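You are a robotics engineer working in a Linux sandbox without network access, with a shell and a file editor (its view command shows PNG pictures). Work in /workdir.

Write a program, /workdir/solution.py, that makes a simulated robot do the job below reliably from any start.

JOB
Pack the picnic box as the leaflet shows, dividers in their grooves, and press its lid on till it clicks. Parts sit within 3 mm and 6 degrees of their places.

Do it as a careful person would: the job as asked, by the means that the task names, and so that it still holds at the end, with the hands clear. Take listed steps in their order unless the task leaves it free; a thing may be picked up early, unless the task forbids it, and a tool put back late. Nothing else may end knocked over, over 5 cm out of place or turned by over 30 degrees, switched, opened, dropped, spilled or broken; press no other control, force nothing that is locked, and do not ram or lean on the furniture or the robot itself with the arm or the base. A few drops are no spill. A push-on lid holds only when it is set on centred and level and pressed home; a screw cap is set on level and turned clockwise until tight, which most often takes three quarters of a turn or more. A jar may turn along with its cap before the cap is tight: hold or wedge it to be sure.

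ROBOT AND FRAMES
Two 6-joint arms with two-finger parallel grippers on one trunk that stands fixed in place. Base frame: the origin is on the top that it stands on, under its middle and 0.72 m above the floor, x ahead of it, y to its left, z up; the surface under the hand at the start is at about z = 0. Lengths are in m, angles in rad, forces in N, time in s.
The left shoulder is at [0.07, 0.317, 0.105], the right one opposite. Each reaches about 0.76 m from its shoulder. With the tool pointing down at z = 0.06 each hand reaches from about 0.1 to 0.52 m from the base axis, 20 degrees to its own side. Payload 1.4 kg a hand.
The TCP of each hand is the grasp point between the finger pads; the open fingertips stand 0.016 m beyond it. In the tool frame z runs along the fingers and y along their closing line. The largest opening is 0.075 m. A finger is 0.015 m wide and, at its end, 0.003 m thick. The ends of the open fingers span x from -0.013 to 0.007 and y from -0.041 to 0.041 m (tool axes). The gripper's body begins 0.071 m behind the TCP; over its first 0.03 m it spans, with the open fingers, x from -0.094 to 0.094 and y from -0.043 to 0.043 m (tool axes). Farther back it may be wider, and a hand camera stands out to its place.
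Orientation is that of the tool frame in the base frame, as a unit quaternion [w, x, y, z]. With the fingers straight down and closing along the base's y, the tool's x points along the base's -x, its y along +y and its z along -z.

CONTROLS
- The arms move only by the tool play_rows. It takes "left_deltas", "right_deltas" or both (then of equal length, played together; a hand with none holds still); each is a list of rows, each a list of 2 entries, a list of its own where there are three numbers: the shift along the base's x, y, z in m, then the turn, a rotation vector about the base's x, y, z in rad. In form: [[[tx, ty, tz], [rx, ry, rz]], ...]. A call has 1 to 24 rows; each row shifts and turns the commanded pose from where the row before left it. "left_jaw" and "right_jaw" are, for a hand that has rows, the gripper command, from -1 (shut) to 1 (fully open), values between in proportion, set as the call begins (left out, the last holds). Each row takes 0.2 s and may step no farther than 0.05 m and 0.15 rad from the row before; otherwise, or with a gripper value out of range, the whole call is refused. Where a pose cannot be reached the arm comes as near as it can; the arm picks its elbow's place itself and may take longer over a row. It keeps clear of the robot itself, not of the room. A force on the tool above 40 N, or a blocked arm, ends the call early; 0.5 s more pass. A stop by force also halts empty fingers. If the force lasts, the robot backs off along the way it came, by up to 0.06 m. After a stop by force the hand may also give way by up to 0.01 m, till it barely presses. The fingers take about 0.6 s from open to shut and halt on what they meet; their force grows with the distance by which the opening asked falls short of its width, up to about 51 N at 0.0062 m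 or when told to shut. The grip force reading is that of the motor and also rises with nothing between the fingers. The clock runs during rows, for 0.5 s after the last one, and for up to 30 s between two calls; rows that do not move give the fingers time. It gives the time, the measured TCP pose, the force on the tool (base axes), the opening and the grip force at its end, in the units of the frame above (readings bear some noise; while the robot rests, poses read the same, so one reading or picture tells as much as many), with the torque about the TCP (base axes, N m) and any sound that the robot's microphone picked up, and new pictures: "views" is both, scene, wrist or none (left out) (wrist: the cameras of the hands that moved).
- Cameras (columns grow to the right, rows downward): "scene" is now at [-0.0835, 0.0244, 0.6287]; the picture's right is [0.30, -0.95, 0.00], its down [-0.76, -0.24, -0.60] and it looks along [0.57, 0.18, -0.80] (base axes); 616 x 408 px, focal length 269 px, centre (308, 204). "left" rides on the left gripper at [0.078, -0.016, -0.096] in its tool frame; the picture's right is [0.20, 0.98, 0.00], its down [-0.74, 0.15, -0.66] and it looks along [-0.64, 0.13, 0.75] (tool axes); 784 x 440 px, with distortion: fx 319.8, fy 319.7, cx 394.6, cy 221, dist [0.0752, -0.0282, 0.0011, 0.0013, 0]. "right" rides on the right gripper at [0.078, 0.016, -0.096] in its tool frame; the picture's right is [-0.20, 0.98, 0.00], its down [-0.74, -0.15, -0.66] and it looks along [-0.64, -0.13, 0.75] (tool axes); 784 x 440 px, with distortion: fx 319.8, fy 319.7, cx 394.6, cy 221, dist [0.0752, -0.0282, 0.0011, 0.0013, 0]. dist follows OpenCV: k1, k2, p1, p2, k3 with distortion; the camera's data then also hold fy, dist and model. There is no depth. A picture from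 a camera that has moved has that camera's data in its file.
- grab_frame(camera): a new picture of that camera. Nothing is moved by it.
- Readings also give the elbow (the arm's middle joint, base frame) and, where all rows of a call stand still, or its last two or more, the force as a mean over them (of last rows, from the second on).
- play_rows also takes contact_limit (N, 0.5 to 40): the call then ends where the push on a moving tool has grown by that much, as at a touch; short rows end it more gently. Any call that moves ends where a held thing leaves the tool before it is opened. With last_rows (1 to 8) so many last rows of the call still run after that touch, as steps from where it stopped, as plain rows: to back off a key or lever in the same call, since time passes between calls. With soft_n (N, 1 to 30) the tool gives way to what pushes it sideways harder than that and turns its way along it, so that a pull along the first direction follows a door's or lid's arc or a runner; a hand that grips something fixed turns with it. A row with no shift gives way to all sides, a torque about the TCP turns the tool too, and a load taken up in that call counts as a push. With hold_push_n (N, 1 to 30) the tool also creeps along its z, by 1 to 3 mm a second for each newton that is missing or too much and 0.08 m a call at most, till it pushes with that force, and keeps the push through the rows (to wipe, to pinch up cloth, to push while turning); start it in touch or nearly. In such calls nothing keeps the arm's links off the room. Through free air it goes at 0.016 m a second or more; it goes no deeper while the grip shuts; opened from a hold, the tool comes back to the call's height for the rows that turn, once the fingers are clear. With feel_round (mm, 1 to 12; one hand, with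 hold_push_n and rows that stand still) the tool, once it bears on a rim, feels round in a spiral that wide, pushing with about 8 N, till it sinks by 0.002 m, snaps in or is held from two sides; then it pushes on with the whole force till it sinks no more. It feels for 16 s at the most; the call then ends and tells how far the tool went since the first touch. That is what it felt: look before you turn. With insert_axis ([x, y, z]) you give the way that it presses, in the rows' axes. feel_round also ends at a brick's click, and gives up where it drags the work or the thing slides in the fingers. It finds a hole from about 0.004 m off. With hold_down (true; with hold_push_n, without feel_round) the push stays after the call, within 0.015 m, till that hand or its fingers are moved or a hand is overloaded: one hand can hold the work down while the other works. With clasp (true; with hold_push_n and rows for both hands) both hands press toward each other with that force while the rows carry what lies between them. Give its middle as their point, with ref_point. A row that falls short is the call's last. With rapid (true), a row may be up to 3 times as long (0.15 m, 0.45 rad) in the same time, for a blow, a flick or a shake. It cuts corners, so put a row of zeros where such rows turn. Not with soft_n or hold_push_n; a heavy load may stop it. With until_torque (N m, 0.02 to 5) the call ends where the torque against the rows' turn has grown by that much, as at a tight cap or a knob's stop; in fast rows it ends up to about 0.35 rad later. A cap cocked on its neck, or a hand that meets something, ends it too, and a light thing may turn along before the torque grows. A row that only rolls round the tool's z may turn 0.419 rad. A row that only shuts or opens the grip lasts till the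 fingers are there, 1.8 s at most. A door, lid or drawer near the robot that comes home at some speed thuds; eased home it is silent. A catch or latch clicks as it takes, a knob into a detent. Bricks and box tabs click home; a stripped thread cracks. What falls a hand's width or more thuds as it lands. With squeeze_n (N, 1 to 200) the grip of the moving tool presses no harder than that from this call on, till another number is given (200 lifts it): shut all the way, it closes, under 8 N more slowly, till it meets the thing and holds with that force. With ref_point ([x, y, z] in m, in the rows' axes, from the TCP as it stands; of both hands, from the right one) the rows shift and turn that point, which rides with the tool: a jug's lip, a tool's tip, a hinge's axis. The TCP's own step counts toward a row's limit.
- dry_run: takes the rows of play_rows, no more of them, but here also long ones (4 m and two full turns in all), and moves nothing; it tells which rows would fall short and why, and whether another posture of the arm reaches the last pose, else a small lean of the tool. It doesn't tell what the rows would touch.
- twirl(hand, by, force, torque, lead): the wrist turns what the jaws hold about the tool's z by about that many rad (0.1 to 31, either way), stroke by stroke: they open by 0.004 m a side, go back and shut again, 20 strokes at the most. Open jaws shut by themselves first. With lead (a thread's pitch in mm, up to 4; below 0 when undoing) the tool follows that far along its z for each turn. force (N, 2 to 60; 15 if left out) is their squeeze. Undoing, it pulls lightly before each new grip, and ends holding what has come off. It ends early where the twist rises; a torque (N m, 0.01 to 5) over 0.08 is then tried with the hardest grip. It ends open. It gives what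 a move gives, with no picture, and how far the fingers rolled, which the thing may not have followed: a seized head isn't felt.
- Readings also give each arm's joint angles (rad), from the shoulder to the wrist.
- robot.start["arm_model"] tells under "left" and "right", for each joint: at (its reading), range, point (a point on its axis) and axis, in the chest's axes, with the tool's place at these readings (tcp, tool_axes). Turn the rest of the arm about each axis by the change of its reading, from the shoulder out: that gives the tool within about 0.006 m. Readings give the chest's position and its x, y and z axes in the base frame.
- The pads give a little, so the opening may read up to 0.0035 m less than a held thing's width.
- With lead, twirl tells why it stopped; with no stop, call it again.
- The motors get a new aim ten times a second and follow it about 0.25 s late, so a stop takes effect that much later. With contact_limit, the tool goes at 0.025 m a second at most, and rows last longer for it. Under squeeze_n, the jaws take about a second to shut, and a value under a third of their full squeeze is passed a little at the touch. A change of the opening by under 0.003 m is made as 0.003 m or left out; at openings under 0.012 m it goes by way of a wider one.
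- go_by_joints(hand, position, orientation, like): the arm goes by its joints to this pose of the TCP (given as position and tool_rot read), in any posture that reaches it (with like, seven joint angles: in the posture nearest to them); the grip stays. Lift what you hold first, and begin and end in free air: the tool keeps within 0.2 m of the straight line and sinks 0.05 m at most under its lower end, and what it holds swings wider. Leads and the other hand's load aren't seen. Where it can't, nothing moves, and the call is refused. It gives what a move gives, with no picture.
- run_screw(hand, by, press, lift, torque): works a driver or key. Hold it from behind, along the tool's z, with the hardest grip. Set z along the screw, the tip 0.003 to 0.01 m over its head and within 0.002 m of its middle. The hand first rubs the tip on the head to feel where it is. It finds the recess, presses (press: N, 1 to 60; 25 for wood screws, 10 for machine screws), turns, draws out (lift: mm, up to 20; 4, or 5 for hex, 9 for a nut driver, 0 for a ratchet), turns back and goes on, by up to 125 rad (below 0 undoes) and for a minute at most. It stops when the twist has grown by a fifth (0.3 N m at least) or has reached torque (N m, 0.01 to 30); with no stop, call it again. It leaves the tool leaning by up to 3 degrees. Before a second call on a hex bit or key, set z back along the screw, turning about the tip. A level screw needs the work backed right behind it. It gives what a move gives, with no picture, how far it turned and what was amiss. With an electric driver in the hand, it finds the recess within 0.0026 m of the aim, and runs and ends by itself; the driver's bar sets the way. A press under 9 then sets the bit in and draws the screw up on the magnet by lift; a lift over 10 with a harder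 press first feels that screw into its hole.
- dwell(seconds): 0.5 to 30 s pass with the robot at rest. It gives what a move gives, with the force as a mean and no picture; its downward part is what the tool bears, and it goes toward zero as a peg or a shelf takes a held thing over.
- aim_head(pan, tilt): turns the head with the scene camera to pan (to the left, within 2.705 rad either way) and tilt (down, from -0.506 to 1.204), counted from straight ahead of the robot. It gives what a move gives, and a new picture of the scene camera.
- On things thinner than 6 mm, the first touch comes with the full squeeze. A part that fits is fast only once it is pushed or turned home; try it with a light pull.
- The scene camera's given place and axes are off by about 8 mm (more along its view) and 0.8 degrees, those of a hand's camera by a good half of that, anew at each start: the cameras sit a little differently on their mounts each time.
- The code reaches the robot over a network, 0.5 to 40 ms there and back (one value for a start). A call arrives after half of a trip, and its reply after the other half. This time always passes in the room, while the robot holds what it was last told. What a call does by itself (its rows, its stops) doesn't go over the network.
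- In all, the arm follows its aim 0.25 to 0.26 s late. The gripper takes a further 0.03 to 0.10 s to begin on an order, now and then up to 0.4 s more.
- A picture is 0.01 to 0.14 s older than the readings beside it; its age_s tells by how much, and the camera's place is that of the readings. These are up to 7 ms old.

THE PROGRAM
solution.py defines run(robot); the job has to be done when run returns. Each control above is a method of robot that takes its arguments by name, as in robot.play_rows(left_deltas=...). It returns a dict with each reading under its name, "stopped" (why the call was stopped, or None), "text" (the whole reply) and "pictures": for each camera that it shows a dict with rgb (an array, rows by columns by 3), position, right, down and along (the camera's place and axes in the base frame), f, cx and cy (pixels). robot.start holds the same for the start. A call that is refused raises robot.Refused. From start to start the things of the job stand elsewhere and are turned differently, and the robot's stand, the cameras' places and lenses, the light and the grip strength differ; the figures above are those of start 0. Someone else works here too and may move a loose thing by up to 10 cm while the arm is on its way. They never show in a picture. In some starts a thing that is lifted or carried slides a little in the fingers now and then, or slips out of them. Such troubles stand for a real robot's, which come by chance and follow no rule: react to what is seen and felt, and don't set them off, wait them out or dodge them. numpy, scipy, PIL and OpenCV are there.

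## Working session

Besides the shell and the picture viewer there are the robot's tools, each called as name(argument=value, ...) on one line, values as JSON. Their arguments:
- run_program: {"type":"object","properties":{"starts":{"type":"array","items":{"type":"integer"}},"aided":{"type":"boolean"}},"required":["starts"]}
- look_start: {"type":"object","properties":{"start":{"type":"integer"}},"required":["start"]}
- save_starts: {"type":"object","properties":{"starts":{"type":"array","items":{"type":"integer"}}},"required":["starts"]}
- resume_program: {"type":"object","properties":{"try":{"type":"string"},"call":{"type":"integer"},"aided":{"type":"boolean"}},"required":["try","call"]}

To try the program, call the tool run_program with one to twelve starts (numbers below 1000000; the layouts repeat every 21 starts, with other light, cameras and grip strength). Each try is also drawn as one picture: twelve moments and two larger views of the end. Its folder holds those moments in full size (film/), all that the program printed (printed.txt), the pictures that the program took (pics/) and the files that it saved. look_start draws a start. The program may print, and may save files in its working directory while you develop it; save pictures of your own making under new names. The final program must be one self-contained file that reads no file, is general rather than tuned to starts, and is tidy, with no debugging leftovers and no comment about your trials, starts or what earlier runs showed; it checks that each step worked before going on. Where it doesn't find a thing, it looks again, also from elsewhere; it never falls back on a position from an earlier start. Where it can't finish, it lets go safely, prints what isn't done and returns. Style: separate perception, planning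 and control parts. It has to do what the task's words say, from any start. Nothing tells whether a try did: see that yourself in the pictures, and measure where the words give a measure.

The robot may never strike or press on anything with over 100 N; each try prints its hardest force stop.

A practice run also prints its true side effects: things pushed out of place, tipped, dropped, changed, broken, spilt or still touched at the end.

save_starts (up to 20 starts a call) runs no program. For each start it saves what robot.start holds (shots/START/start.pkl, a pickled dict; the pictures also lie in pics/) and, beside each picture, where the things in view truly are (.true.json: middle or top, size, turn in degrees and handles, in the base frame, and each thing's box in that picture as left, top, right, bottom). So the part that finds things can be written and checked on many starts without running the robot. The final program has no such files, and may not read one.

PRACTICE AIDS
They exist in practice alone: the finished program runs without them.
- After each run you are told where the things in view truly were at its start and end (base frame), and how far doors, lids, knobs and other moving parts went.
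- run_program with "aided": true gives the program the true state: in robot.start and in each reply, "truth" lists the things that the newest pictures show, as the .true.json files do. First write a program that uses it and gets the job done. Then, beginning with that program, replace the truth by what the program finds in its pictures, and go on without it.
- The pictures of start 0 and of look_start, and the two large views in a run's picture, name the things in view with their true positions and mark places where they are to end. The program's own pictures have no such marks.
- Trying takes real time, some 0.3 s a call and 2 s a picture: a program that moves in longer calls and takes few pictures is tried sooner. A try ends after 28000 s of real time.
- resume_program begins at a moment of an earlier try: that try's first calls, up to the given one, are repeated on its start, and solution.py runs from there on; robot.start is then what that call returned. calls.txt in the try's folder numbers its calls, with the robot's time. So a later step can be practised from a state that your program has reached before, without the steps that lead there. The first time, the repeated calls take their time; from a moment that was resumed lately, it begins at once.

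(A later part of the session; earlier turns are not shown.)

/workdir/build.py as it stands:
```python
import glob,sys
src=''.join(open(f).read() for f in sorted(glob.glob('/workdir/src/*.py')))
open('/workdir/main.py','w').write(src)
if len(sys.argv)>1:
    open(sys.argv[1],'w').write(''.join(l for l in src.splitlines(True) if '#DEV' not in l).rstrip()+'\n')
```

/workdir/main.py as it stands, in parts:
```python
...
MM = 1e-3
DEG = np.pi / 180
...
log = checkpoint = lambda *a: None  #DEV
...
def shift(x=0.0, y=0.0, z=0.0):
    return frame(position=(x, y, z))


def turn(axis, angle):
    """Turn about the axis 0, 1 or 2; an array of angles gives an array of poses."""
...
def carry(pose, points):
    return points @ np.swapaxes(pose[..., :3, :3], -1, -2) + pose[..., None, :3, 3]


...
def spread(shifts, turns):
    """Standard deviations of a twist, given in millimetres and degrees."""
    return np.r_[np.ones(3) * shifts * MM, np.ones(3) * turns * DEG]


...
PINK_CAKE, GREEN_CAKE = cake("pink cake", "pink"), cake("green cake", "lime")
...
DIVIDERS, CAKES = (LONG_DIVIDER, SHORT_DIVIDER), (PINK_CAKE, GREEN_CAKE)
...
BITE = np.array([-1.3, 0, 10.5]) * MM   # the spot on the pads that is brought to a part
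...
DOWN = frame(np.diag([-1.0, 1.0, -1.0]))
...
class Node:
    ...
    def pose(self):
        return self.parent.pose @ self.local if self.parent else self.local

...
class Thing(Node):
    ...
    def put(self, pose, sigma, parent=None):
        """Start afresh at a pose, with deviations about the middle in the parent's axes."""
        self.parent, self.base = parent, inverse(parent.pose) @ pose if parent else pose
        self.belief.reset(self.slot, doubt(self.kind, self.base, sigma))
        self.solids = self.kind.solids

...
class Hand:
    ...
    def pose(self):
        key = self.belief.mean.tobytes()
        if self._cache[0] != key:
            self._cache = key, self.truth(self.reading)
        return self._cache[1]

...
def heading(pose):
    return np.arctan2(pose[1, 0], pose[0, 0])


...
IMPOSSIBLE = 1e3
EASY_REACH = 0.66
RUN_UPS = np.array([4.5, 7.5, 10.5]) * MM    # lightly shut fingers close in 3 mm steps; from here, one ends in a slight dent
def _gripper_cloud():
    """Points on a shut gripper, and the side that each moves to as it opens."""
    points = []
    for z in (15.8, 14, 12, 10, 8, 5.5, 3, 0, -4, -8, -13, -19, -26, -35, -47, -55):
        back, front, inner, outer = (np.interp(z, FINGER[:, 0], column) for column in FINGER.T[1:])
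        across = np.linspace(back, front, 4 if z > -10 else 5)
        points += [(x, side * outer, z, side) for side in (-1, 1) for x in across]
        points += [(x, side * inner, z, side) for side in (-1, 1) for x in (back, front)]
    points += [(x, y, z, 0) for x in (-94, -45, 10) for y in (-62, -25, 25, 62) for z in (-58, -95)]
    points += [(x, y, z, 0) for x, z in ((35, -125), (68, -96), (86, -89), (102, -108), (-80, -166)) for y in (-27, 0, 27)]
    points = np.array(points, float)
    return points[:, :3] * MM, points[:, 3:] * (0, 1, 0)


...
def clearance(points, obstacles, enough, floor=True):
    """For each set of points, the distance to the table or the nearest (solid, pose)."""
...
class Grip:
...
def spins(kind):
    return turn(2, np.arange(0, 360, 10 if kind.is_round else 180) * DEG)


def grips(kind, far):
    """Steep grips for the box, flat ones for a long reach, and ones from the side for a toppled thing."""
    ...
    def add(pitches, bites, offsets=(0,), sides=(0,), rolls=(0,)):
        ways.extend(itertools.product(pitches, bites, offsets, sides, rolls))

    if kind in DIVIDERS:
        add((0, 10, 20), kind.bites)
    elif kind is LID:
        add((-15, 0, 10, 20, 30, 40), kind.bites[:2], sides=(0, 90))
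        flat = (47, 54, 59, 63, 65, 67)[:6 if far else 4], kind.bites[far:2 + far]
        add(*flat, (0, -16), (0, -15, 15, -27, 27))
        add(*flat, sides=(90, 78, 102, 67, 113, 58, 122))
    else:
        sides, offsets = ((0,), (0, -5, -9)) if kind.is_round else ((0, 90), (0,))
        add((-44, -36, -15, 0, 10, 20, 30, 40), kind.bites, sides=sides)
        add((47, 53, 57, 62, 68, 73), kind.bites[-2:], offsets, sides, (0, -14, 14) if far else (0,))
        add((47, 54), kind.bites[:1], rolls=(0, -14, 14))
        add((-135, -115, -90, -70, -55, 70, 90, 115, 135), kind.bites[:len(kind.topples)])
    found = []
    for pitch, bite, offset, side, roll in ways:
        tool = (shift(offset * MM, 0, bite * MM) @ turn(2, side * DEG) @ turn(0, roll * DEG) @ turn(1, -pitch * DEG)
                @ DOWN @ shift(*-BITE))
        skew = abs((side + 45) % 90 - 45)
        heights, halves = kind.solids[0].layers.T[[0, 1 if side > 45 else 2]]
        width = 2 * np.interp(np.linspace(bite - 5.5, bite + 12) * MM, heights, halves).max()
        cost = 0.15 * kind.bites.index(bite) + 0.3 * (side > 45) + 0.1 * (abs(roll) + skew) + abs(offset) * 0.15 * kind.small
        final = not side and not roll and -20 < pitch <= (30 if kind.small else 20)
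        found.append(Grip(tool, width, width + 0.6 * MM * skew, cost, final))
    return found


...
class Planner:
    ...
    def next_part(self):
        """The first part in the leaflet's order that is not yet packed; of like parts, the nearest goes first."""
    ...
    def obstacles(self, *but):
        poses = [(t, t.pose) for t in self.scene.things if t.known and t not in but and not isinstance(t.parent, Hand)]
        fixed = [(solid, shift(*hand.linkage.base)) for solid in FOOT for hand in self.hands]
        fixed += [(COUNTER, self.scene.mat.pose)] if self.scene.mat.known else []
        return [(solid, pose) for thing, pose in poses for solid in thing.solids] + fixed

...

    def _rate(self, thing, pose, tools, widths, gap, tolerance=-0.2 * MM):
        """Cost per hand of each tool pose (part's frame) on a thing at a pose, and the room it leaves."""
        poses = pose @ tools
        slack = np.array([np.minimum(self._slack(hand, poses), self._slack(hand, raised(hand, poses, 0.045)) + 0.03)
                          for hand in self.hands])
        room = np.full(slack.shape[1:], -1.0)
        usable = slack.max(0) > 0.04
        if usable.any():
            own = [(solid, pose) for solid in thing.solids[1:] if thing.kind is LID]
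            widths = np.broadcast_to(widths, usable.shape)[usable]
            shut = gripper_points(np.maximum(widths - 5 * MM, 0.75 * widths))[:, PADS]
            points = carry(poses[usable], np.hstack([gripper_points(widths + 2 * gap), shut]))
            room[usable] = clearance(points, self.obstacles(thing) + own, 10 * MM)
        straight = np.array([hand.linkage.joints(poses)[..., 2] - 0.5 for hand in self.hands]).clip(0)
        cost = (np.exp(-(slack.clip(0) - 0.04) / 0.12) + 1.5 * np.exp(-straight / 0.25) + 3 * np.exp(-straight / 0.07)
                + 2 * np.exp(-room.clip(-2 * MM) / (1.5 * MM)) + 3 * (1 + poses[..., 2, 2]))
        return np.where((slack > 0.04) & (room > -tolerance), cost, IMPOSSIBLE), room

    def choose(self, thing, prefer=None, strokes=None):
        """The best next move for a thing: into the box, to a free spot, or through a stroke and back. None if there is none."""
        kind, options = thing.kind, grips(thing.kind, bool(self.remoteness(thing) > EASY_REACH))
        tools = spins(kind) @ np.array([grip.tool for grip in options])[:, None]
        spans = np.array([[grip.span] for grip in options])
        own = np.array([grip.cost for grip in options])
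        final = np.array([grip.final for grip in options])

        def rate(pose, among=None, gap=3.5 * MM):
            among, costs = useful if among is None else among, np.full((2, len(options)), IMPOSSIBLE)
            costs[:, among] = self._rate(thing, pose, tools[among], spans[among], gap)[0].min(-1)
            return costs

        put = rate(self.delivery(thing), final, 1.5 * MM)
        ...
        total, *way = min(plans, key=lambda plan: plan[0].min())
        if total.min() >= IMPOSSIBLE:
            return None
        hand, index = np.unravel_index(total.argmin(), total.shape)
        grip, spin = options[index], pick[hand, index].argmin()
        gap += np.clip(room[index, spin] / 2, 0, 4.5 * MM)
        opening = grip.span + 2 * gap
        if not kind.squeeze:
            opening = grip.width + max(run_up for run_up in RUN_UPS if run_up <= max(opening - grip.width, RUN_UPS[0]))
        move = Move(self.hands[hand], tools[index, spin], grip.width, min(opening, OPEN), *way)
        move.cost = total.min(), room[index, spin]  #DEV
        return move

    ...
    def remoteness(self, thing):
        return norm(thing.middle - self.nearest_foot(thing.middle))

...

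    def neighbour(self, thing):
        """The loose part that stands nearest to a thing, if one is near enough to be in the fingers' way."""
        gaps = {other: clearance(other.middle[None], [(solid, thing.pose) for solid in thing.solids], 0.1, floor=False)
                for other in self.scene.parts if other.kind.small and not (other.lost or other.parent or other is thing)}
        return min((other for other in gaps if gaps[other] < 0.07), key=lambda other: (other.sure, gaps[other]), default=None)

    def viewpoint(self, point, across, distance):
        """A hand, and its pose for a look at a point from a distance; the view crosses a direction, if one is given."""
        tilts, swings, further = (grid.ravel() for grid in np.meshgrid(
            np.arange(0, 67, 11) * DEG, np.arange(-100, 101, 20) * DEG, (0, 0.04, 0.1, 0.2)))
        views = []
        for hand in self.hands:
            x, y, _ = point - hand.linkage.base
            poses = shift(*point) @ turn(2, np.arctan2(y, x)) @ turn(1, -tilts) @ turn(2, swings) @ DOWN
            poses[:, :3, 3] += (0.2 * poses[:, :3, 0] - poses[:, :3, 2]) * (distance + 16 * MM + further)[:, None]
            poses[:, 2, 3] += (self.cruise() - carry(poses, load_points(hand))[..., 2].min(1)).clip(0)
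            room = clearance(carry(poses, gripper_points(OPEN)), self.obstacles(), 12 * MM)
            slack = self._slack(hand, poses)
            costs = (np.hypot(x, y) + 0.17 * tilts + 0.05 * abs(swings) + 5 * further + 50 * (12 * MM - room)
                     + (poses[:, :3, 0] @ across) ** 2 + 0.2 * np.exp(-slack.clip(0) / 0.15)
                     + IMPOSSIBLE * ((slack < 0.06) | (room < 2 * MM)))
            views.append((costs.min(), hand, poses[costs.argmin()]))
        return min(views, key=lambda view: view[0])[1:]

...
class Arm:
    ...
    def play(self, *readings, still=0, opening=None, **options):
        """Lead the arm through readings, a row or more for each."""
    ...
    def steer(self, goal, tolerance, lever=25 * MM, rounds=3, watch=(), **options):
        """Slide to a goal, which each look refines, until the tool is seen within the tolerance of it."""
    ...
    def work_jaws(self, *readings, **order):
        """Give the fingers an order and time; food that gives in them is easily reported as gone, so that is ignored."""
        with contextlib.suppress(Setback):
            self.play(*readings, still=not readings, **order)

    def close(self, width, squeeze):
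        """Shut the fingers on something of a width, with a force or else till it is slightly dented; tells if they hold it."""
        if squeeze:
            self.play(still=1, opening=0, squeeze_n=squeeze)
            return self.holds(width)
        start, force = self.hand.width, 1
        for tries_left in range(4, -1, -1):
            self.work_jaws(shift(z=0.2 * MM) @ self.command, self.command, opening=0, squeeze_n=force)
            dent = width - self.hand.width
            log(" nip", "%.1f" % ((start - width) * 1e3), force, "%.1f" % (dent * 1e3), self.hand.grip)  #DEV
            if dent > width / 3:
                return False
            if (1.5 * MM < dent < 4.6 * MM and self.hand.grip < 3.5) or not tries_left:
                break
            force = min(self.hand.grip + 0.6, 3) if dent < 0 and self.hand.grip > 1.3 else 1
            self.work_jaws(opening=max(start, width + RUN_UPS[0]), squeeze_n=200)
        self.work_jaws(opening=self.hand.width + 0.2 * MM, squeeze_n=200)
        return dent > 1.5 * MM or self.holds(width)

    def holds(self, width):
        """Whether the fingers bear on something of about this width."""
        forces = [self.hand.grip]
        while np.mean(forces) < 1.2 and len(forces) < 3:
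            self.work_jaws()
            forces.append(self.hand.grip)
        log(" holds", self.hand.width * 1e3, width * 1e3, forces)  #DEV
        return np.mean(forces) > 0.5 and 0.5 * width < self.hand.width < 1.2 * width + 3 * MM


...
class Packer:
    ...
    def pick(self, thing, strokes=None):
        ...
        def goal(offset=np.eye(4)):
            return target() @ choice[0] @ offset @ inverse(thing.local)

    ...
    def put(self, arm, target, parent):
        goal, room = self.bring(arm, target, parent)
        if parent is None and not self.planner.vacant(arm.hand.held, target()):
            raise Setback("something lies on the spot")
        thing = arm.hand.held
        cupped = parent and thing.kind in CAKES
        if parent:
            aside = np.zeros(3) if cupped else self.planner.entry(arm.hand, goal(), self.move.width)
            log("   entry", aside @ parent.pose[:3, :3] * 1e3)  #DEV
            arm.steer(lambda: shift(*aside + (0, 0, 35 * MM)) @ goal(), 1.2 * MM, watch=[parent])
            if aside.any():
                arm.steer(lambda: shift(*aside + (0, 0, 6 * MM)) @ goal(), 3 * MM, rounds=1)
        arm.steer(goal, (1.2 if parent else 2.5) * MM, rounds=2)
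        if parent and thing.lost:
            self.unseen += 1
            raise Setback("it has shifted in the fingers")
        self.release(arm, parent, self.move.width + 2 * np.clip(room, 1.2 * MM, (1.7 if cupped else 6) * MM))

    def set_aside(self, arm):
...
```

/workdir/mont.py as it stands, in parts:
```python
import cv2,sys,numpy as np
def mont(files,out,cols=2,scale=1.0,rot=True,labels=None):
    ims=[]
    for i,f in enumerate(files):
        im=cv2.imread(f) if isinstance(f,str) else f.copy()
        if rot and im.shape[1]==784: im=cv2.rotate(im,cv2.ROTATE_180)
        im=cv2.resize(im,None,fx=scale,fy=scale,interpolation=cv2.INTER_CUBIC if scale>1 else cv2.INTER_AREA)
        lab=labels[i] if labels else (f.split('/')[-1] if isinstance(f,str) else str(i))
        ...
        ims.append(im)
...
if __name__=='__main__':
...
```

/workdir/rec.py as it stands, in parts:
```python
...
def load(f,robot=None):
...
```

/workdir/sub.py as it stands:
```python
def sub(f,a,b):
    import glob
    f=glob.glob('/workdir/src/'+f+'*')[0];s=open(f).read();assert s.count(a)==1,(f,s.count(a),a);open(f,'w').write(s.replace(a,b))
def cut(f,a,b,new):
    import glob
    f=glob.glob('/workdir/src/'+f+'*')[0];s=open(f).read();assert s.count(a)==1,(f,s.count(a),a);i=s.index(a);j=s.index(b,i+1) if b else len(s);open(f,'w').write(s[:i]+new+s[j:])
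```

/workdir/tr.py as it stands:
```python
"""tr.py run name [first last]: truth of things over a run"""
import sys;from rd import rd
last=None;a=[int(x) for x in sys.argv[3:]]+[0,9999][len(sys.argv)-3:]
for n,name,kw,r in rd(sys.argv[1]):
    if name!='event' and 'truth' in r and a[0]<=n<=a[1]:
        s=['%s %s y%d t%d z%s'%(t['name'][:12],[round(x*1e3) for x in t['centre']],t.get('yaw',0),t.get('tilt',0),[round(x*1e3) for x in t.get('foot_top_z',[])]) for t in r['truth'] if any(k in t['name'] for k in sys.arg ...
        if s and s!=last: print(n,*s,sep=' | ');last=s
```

View /workdir/v/a.png

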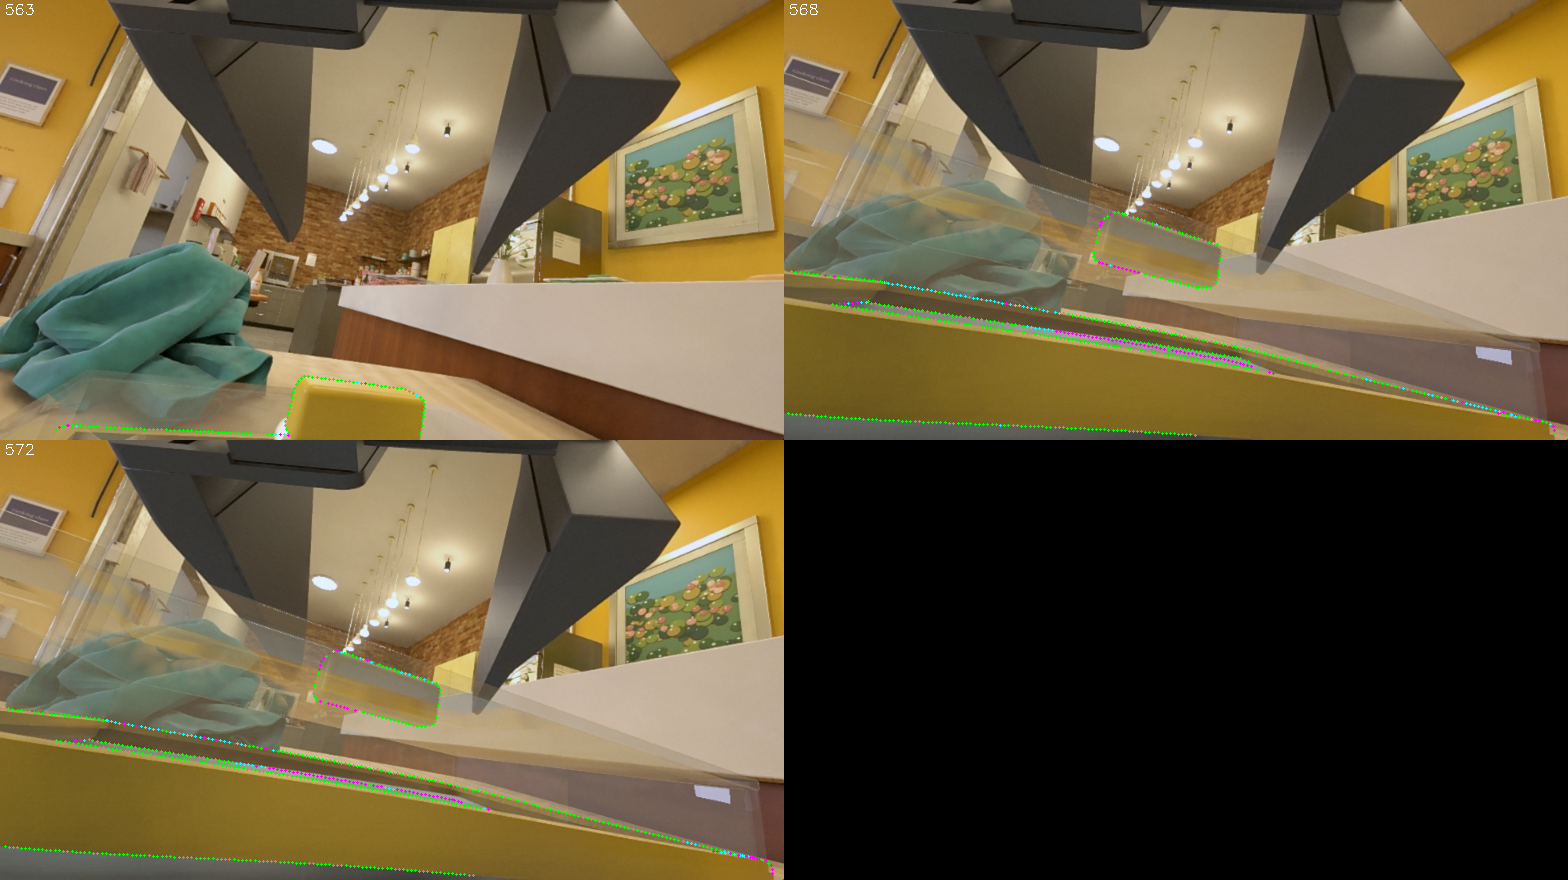

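```bash
cd /workdir && cp -r src src_bak4 && cat > e.py <<'E'
from sub import *
cut('f','''        if squeeze:
            self.play(still=1, opening=0, squeeze_n=squeeze)''','''    def holds(self''','''        if squeeze:     # a hard grip stops short, so that it does not fling a thing that it slides off
            self.play(still=1, opening=max(width - 16 * MM, 0) * (squeeze > 20), squeeze_n=squeeze)
            return self.holds(width)
        start, force, depth = max(self.hand.width, width + 3.5 * MM), 1, 4.4 * MM
        for tries_left in range(3, -1, -1):
            self.work_jaws(shift(z=0.2 * MM) @ self.command, self.command, opening=width - depth, squeeze_n=force)
            if self.hand.grip > 3.5:    # the fingers are still moving
                self.work_jaws()
            dent = width - self.hand.width
            log(" nip", "%.1f" % ((start - width) * 1e3), force, "%.1f" % (dent * 1e3), self.hand.grip)  #DEV
            held = (dent > 1.5 * MM or not tries_left) and (1.5 * MM < dent < depth - 1.7 * MM or self.holds(width))
            if held or depth > width / 3:
                break
            depth += 3 * MM * (dent > 1.5 * MM)
            force = min(self.hand.grip + 0.6, 3) if dent < 0 and self.hand.grip > 1.3 else 1
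            self.work_jaws(opening=start, squeeze_n=200)
        self.work_jaws(opening=self.hand.width + 0.2 * MM, squeeze_n=200)
        return held

''')
sub('e','''            opening = grip.width + max(run_up for run_up in RUN_UPS if run_up <= max(opening - grip.width, RUN_UPS[0]))''',
'''            run_ups = RUN_UPS - 1 * MM * (kind in CAKES)    # a cake has to be dented deeper before it is felt
            opening = grip.width + run_ups[run_ups <= max(opening - grip.width, run_ups[0])].max()''')
sub('e','''    points += [(x, y, z, 0) for x in (-94, -45, 10) for y in (-62, -25, 25, 62) for z in (-58, -95)]
''','''    points += [(x, y, z, 0) for x, z in ((-94, -58), (-94, -76), (-94, -95), (-68, -58), (-42, -58), (-16, -58), (10, -58), (10, -95))
               for y in (-62, -41, -21, 0, 21, 41, 62)]
''')
sub('e','''add(*flat, sides=(90, 78, 102, 67, 113, 58, 122))''','''add(*flat, sides=(90, 78, 102, 67, 113))''')
sub('e','''        add((-135, -115, -90, -70, -55, 70, 90, 115, 135), kind.bites[:len(kind.topples)])''',
'''        add((-143, -135, -125, -115, -90, -70, -55, 70, 90, 115, 125, 135, 143), kind.bites[:len(kind.topples)])''')
sub('e','''        tool = (shift(offset * MM, 0, bite * MM) @ turn(2, side * DEG) @ turn(0, roll * DEG) @ turn(1, -pitch * DEG)
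                @ DOWN @ shift(*-BITE))
        skew = abs((side + 45) % 90 - 45)
''','''        skew = abs((side + 45) % 90 - 45)
        advance = 0.35 * max(skew - 12, 0) * (side > 45)     # so that both ends of a slanting handle are between the pads
        tool = (shift(offset * MM, 0, bite * MM) @ turn(2, side * DEG) @ shift(advance * MM) @ turn(0, roll * DEG)
                @ turn(1, -pitch * DEG) @ DOWN @ shift(*-BITE))
''')
# neighbour
sub('e','''    def _rate(self, thing, pose, tools, widths, gap, tolerance=-0.2 * MM):''','''    def _rate(self, thing, pose, tools, widths, gap, tolerance=-0.2 * MM, without=None):''')
sub('e','''clearance(points, self.obstacles(thing) + own, 10 * MM)''','''clearance(points, self.obstacles(thing, without) + own, 10 * MM)''')
sub('e','''        kind, options = thing.kind, grips(thing.kind, bool(self.remoteness(thing) > EASY_REACH))
        tools = spins(kind) @ np.array([grip.tool for grip in options])[:, None]
        spans = np.array([[grip.span] for grip in options])
''','''        kind, (options, tools, spans) = thing.kind, self._grips(thing)
''')
sub('e','''    def choose(self, thing, prefer=None, strokes=None):''','''    def _grips(self, thing):
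        """The grips for a thing, their tool poses for each spin, and their spans."""
        options = grips(thing.kind, bool(self.remoteness(thing) > EASY_REACH))
        tools = spins(thing.kind) @ np.array([grip.tool for grip in options])[:, None]
        return options, tools, np.array([[grip.span] for grip in options])

    def choose(self, thing, prefer=None, strokes=None):''')
cut('e','''    def neighbour(self, thing):''','''    def viewpoint(''','''    def neighbour(self, thing):
        """The loose thing that is most in the way of the fingers on a thing, if any is."""
        _, tools, spans = self._grips(thing)
        costs = {}
        for other in (*self.scene.parts, self.scene.lid):
            if not (other.lost or other.parent or other is thing or other.kind in DIVIDERS):
                gap = clearance(thing.kind.half.min() * np.eye(3)[:0] if 0 else carry(thing.pose, thing.kind.points), [(solid, other.pose) for solid in other.solids], 0.15, floor=False)
                cost = self._rate(thing, thing.pose, tools, spans, 3.5 * MM, without=other)[0].min() if gap < 0.15 else IMPOSSIBLE
                if gap < 0.05 or cost < self._rate(thing, thing.pose, tools, spans, 3.5 * MM)[0].min() - 2:
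                    costs[other] = other.sure, cost + 30 * gap
        return min(costs, key=costs.get, default=None)

''')
sub('e','''                gap = clearance(thing.kind.half.min() * np.eye(3)[:0] if 0 else carry(thing.pose, thing.kind.points), [(solid, other.pose) for solid in other.solids], 0.15, floor=False)
                cost = self._rate(thing, thing.pose, tools, spans, 3.5 * MM, without=other)[0].min() if gap < 0.15 else IMPOSSIBLE
                if gap < 0.05 or cost < self._rate(thing, thing.pose, tools, spans, 3.5 * MM)[0].min() - 2:
''','''                gap = clearance(points, [(solid, other.pose) for solid in other.solids], 0.15, floor=False)
                cost = best(other) if gap < 0.15 else IMPOSSIBLE
                if gap < 0.04 or cost < usual - 2:
''')
sub('e','''        costs = {}
        for other in (*self''','''
        def best(without):
            return self._rate(thing, thing.pose, tools, spans, 3.5 * MM, without=without)[0].min()

        costs, usual, points = {}, best(None), carry(thing.pose, thing.kind.points)
        for other in (*self''')
sub('f','''        arm.steer(goal, (1.2 if parent else 2.5) * MM, rounds=2)
''','''        try:
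            arm.steer(goal, (1.2 if parent else 2.5) * MM, rounds=2)
        except Setback:
            self.planner.barred += [(arm.hand, goal())] * (parent is None)
            raise
''')
E
python3 e.py && python3 build.py && cat > a.py <<'E'
import rec,sys,time
from main import *
np.set_printoptions(precision=2)
pk=rec.load('runs/036_start97/snap/cp0366.pkl');sc=pk.scene;pl=pk.planner
t=[t for t in sc.parts if t.kind is GREEN_CAKE][0];h0=heading(t.pose@turn(1,-90*DEG));rng=np.random.default_rng(0)
for k in range(4):
    t.put(shift(.128+rng.normal()*.002,.247+rng.normal()*.002,.0146)@turn(2,h0+rng.normal()*.1)@turn(1,(90+9*(k%2))*DEG)@shift(*-t.kind.middle),spread(1,1))
    opts,tools,spans=pl._grips(t);pick,room=pl._rate(t,t.pose,tools,spans,3.5*MM)
    t0=time.time();m=pl.choose(t);print((pick<1e3).sum((1,2)),m and (m.hand.name,m.cost,m.spot[:3,2:].T,(t.pose@m.tool)[:3,2]),time.time()-t0)
pk=rec.load('runs/036_start111/snap/cp0171.pkl');sc=pk.scene;pl=pk.planner;t=pl.next_part();t0=time.time();o=pl.neighbour(t);print(t.middle,o and o.kind.name,time.time()-t0,sc.lid.middle,sc.lid.sure,sc.lid.lost)
pk=rec.load('runs/036_start103/snap/cp0560.pkl');sc=pk.scene;pl=pk.planner;t=sc.lid;print(t.pose,t.sure)
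for d in (0,5,10,15,20,25):
    t.put(shift(.741+d*MM,.49,t.pose[2,3])@turn(2,heading(t.pose)-0)@np.r_[np.c_[turn(2,-heading(t.pose))[:3,:3]@t.pose[:3,:3],np.zeros(3)],[[0,0,0,1]]],spread(1,1));m=pl.choose(t)
    print(d,pl.remoteness(t),m and (m.cost,m.width,m.opening,heading(m.tool)/DEG,m.tool[:3,3]*1e3))
E
python3 a.py
```

```text
[3 5] ('left', (np.float64(10.96917701127776), np.float64(0.0021503480549053128)), array([[-0.13, -0.99,  0.  ],
       [ 0.41,  0.45,  0.02]]), array([-0.46,  0.35, -0.82])) 6.806563377380371
[1 3] ('right', (np.float64(10.05753944948512), np.float64(0.0020522200687245196)), array([[ 0.62,  0.77, -0.16],
       [ 0.16,  0.08,  0.02]]), array([-0.48,  0.52, -0.71])) 9.826977014541626
[3 3] ('left', (np.float64(9.700157860642868), np.float64(0.0032790947730454018)), array([[-0.71,  0.71,  0.  ],
       [ 0.41,  0.42,  0.02]]), array([-0.41,  0.41, -0.82])) 4.86909294128418
[0 1] ('right', (np.float64(11.200721207113922), np.float64(0.00032354571084346195)), array([[ 0.18,  0.97, -0.16],
       [ 0.17,  0.08,  0.02]]), array([-0.53,  0.45, -0.72])) 9.830510377883911
[0.52 0.63 0.02] None 0.40094470977783203 [0.47 0.21 0.03] True False
[[-0.79 -0.62  0.04  0.76]
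 [ 0.62 -0.79  0.01  0.49]
 [ 0.03  0.03  1.    0.01]
 [ 0.    0.    0.    1.  ]] True
0 0.7010248949613054 ((np.float64(10.33759966734347), np.float64(0.005915968703517738)), np.float64(0.05), 0.075, np.float64(67.0), array([ 2.43,  5.72, 48.76]))
5 0.7058366388651726 ((np.float64(11.01467848171735), np.float64(0.0025085561574999804)), np.float64(0.05), np.float64(0.07330855615749998), np.float64(67.0), array([ 2.47,  5.82, 48.41]))
10 0.7106509819689681 ((np.float64(12.263440879968222), np.float64(0.0025084092171481862)), np.float64(0.05), np.float64(0.07330840921714818), np.float64(67.0), array([ 2.47,  5.82, 48.41]))
15 0.7154678718030834 ((np.float64(14.763569590475758), np.float64(0.0025082622767963903)), np.float64(0.05), np.float64(0.07330826227679639), np.float64(67.0), array([ 2.47,  5.82, 48.41]))
20 0.720287257274074 None
25 0.725109088620728 None
```

```bash
cd /workdir && grep -v "slide\|travel\|miss" runs/036_start111/dev.txt | awk '$1>=140 && $1<=162' | cut -c1-230; grep "lid" runs/036_start111/dev.txt | awk '$1<140' | sed 's/look.*\(lid[^|]*\).*/\1/' | tail -12; cat > a.py <<'E'
import rec,sys,time
from main import *
np.set_printoptions(precision=3)
pk=rec.load('runs/036_start111/snap/cp0171.pkl');sc=pk.scene;pl=pk.planner;t=pl.next_part()
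print(t.pose,np.arccos(t.pose[2,2])/DEG,t.toppled)
for o in sc.things:
    if o.known: print(o.kind.name,o.middle,o.sure,o.lost,bool(o.parent))
opts,tools,spans=pl._grips(t);pick,room=pl._rate(t,t.pose,tools,spans,3.5*MM);print((pick<1e3).sum((1,2)),pick.min())
E
python3 a.py; python3 tr.py 36.111 "roll" 165 165; python3 rv.py 36.111 1 784 440 165 174 > /dev/null
```

```text
 141  205.4   550   look left 0.4s fingers 0.93/177 | mat 0.98/101 | roll 1.00/102 | roll 0.95/83 | lid 0.86/348
 143  207.7   554   look left 0.3s fingers 0.93/177 | mat 0.97/111 | roll 0.95/105 | roll 0.96/85 | roll 0.98/63 | lid 0.87/396
 144  209.8   557  nip 10.2 1 1.7 0.2
 147  212.7   562 bring room 1.5882838257256227
 149  215.8   572   look left 1.1s fingers 0.94/164 | mat 0.99/171 | box 0.88/285 | long divider 0.99/127 | roll 0.92/85 | lid 0.01/140
 149  215.8   572    entry [0. 0. 0.]
 151  218.9   579   look left 0.7s fingers 0.92/163 | mat 0.91/167 | box 0.91/393 | long divider 1.00/197 | short divider 1.00/33 | roll 0.94/86 | lid 0.00/124
 153  221.8   589   look left 2.6s fingers 0.94/139 | mat 0.97/63 | box 0.85/488 | long divider 0.99/275 | short divider 0.62/87 | roll 0.76/29 | lid 0.00/109 | lid found 1.26 0.82/234
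 156  227.2   603   look left 1.8s fingers 0.94/180 | mat 0.93/160 | box 0.85/377 | long divider 0.99/185 | short divider 0.60/25 | roll 0.90/48 | lid 0.37/291
 156  227.2   603 DONE roll 0.45 [-0.1 -1.4  0.1  0.1  0.1  0. ]
 156  227.2   603 ===  roll
 156  227.2   603 PACKED roll 0.45
 156  227.2   603 ===  roll
 156  227.2   618 SETBACK no grip reaches it
 156  227.2   618 ===  roll
 159  243.6   637   look left 0.5s fingers 0.92/180 | mat 0.80/116 | roll found 1.35 0.95/79
 159  243.6   651 SETBACK no grip reaches it
 159  243.6   651 ===  roll
 162  257.3   668   look left 0.4s fingers 0.91/180 | mat 0.78/116 | roll found 1.40 0.99/78
 162  257.3   696 SETBACK no grip reaches it
 162  257.3   696 ===  roll
 100  155.8   444    slide [ 0.1 -0.4  1.1 -1.  -2.8  3.5] [ 2.2 -0.8  4.3]
 102  158.9   447    slide [-0.4 -0.5 -0.9 -0.   0.  -6.3] [-0.7  0.6 -1. ]
 113  172.2   471    slide [ 0.8  0.1  0.  -1.4  2.3  0.8] [ 0.1 -0.1  0.5]
 115  174.5   476    slide [ 0.6 -0.8 -0.7 -3.2  2.1 -0.4] [1.  1.3 0.8]
 119  179.5   485    slide [-0.5 -0.5 -1.2  1.9  0.5  2.7] [ 2.   3.  -0.8]
 123  185.7   498    slide [ 0.4  0.3 -0.8  0.8 -2.2  2.8] [-3.   0.9 -0.2]
 125  188.0   503    slide [-0.5  0.4 -1.5  2.4  1.1 -0.3] [-2.6  0.7 -0.8]
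 127  189.8   508    slide [ 0.4 -0.4 -1.1  0.2  4.2 -2.2] [1.9 0.  0.6]
 129  192.3   513    slide [ 0.4 -0.2  0.3  0.4 -2.9  2.9] [-2.2  1.4 -1.1]
 131  194.3   519    slide [ 0.6  0.1 -1.2  0.7 -1.7 -0.7] [-1.9  0.6 -0.8]
 134  198.0   529    slide [-0.1  1.1  0.8  5.1 -4.3 -3.1] [-2.3 -0.5 -0.9]
 138  202.0   543   lid found 1.59 0.91/293 
[[-0.693  0.696 -0.188  0.527]
 [-0.721 -0.669  0.179  0.63 ]
 [-0.002  0.26   0.966  0.005]
 [ 0.     0.     0.     1.   ]] 15.052860380557933 False
mat [0.435 0.307 0.003] True False False
box [0.391 0.248 0.019] True False False
long divider [0.404 0.234 0.027] True False True
short divider [0.362 0.253 0.027] True False True
roll [0.557 0.754 0.015] True False False
roll [0.436 0.233 0.025] True False True
roll [0.524 0.632 0.019] False False False
roll [0.467 0.264 0.025] True False True
blue cup [0.451 0.424 0.016] True False False
red cup [0.237 0.392 0.011] True False False
pink cake [0.292 0.31  0.022] True False False
green cake [0.134 0.083 0.02 ] True False False
omelette [0.153 0.007 0.018] True False False
omelette [0.241 0.177 0.021] True False False
bottle [0.199 0.046 0.026] True False False
lid [0.466 0.211 0.031] True False False
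leaflet [0.612 0.13  0.129] False False True
rack [0.285 0.042 0.012] False False True
cloth [0.805 0.755 0.022] False False True
trunk [0.  0.  0.3] False False False
[309   0] 0.6782587639000242
165 | seaweed rice [535, 620, 19] y166 t15 z[-2, 40] | seaweed rice [569, 740, 15] y125 t0 z[0, 30] | seaweed rice [438, 224, 25] y164 t0 z[10, 40] | seaweed rice [470, 254, 25] y70 t0 z[10, 40]
```

View /workdir/v/a.png

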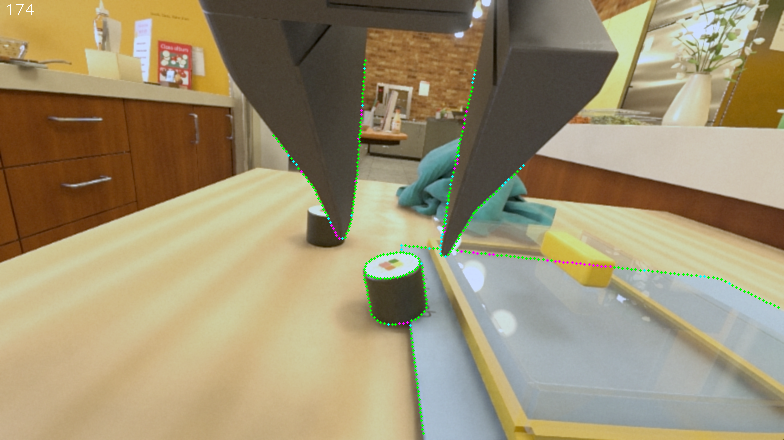

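```bash
cd /workdir && sed -n 75,212p src/d_scene.py
```

```text
    @property
    def toppled(self):
        return abs(self.pose[2, 2]) < 0.5

    @property
    def middle(self):
        return (self.pose @ shift(*self.kind.middle))[:3, 3]

    def put(self, pose, sigma, parent=None):
        """Start afresh at a pose, with deviations about the middle in the parent's axes."""
        self.parent, self.base = parent, inverse(parent.pose) @ pose if parent else pose
        self.belief.reset(self.slot, doubt(self.kind, self.base, sigma))
        self.solids = self.kind.solids

    def squash(self, factor):
        """Note that the fingers which hold it press it thinner by a factor."""
        axis = self.local[1, :3]
        warp = frame(np.eye(3) + (factor - 1) * np.outer(axis, axis), self.kind.middle)
        self.solids = [solid.warped(warp @ shift(*-self.kind.middle)) for solid in self.kind.solids]

    def reconsider(self):
        """Swap a toppled thing's top and foot if the evidence says so, and tell whether it did."""
        swap = self.reversal > 0 and self.toppled
        if swap:
            self.put(self.pose @ self.kind.flip, spread(0.7, 2), self.parent)
            self.reversal *= -1
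        return swap

    def loosen(self, sigma):
        self.belief.fade(self.slot, np.ones(6), doubt(self.kind, self.base, sigma))


def doubt(kind, pose, sigma):
    change = adjoint(frame(pose[:3, :3].T, kind.middle))
    return change @ np.diag(sigma ** 2) @ change.T


class Hand:
    """Where a tool truly is: its reading, bent by joint offsets, sag, play and the arm's footing."""

    PLAY = np.full(6, 0.2 * DEG)
    MASSES = np.array([1.2, 1.0, 0.4, 1.2])     # upper arm, forearm, wrist, gripper
    SHARES = np.array([[0, .5, .5, 0, 0, 0], [0, 0, .5, .5, 0, 0], [0, 0, 0, 1, 0, 0], [0, 0, 0, 0, 0, 1]])
    BORNE = np.arange(6)[:, None] <= np.array([1, 2, 3, 5])

    def __init__(self, belief, name, start):
        self.belief, self.name, self.parent = belief, name, None
        self.linkage = Linkage(start["arm_model"][name])
        self.footing = belief.claim(spread(7, 0.8))
        self.offsets = belief.claim(np.full(6, 1.5 * DEG))
        self.softness = belief.claim(np.array([0, 3, 4, 10, 10, 10]) * 1e-3)
        self.play = belief.claim(self.PLAY)
        self.joints = self.width = self.held = self.girth = None
        self.read(start)
        mount = inverse(self.reading) @ camera_pose(start["pictures"][name])
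        self.camera = Node(belief, self, mount, spread(np.array([3.3, 3.3, 6]), 0.4))

    def read(self, reply):
        w, *xyz = reply[self.name + "_tool_rot"]
        self.reading = frame(Rotation.from_quat([*xyz, w]).as_matrix(), reply[self.name + "_position"])
        self.force, self.grip = np.array(reply[self.name + "_wrist_force"]), reply[self.name + "_gripper_force"]
        joints, width = self.linkage.joints(self.reading), reply[self.name + "_grip_width"]
        if self.joints is not None:
            moved = (abs(joints - self.joints) - 0.0005).clip(0)
            keep = np.exp(-moved / 0.08)
            self.belief.fade(self.play, keep, np.diag(self.PLAY ** 2 * (1 - keep ** 2 + 0.3 * moved.any())))
        if self.width is None or abs(width - self.width) > 0.25 * MM:
            self.width, self.solids = width, finger_solids(width)
        self.joints = joints
        self.axes, self.loads = self._mechanics(joints)
        self._cache = None, None

    def mistrust(self):
        """Allow for the arm being bent otherwise than it has seemed so far."""
        for slot, degrees in ((self.offsets, np.ones(6)), (self.play, np.array([0.3, 0.8, 0.8, 0.8, 0.3, 0.3]))):
            self.belief.fade(slot, np.ones(6), np.diag((degrees * DEG) ** 2))
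        self.belief.fade(self.footing, np.ones(6), np.diag(spread(3, 0.3) ** 2))

    def _mechanics(self, joints):
        """The joints' unit twists and the torque that gravity puts on each."""
        links = self.linkage.links(joints)
        points = np.stack([link[..., :3, 3] for link in links], -2)
        axes = np.stack([link[..., :3, axis] for link, axis in zip(links, Linkage.AXES)], -2)
        weights = self.SHARES @ points
        weights[..., 3, :] -= 0.07 * axes[..., 5, :]
        levers = weights[..., None, :, :] - points[..., None, :]
        torques = 9.8 * (levers[..., 0] * axes[..., 1:2] - levers[..., 1] * axes[..., 0:1])
        return np.concatenate([np.cross(points, axes), axes], -1), (torques * self.BORNE) @ self.MASSES

    def truth(self, reading):
        """The true tool pose at a reading, or at a stack of them."""
        mean, joints = self.belief.mean, self.linkage.joints(reading)
        bent = joints + mean[self.offsets] + mean[self.play] + mean[self.softness] * self._mechanics(joints)[1]
        base = shift(*self.linkage.base)
        footing = base @ twisted(mean[self.footing]) @ inverse(base)
        return footing @ self.linkage.tool(bent) @ inverse(self.linkage.tool(joints)) @ reading

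    def reading_for(self, pose, rounds=3):
        """The reading at which the tool is truly at a pose."""
        reading = pose
        for _ in range(rounds):
            reading = reading @ inverse(self.truth(reading)) @ pose
        return reading

    @property
    def foot(self):
        return self.linkage.base + self.belief.mean[self.footing][:3]

    @property
    def pose(self):
        key = self.belief.mean.tobytes()
        if self._cache[0] != key:
            self._cache = key, self.truth(self.reading)
        return self._cache[1]

    def slopes(self):
        slopes = np.zeros((6, len(self.belief.mean)))
        slopes[:, self.footing] = adjoint(shift(*self.linkage.base))
        slopes[:, self.offsets] = slopes[:, self.play] = self.axes.T
        slopes[:, self.softness] = self.axes.T * self.loads
        return slopes


def camera_pose(data):
    axes = np.array([data["right"], data["down"], data["along"]], float).T
    return frame(Rotation.from_matrix(axes).as_matrix(), data["position"])


def heading(pose):
    return np.arctan2(pose[1, 0], pose[0, 0])


def resting(kind, pose, point):
    """The pose moved so that the thing rests on the level of a point, with its middle above that point."""
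    points = carry(pose, kind.points)
    middle = carry(pose, kind.middle[None])[0]
    return shift(point[0] - middle[0], point[1] - middle[1], point[2] - points[:, 2].min()) @ pose
```

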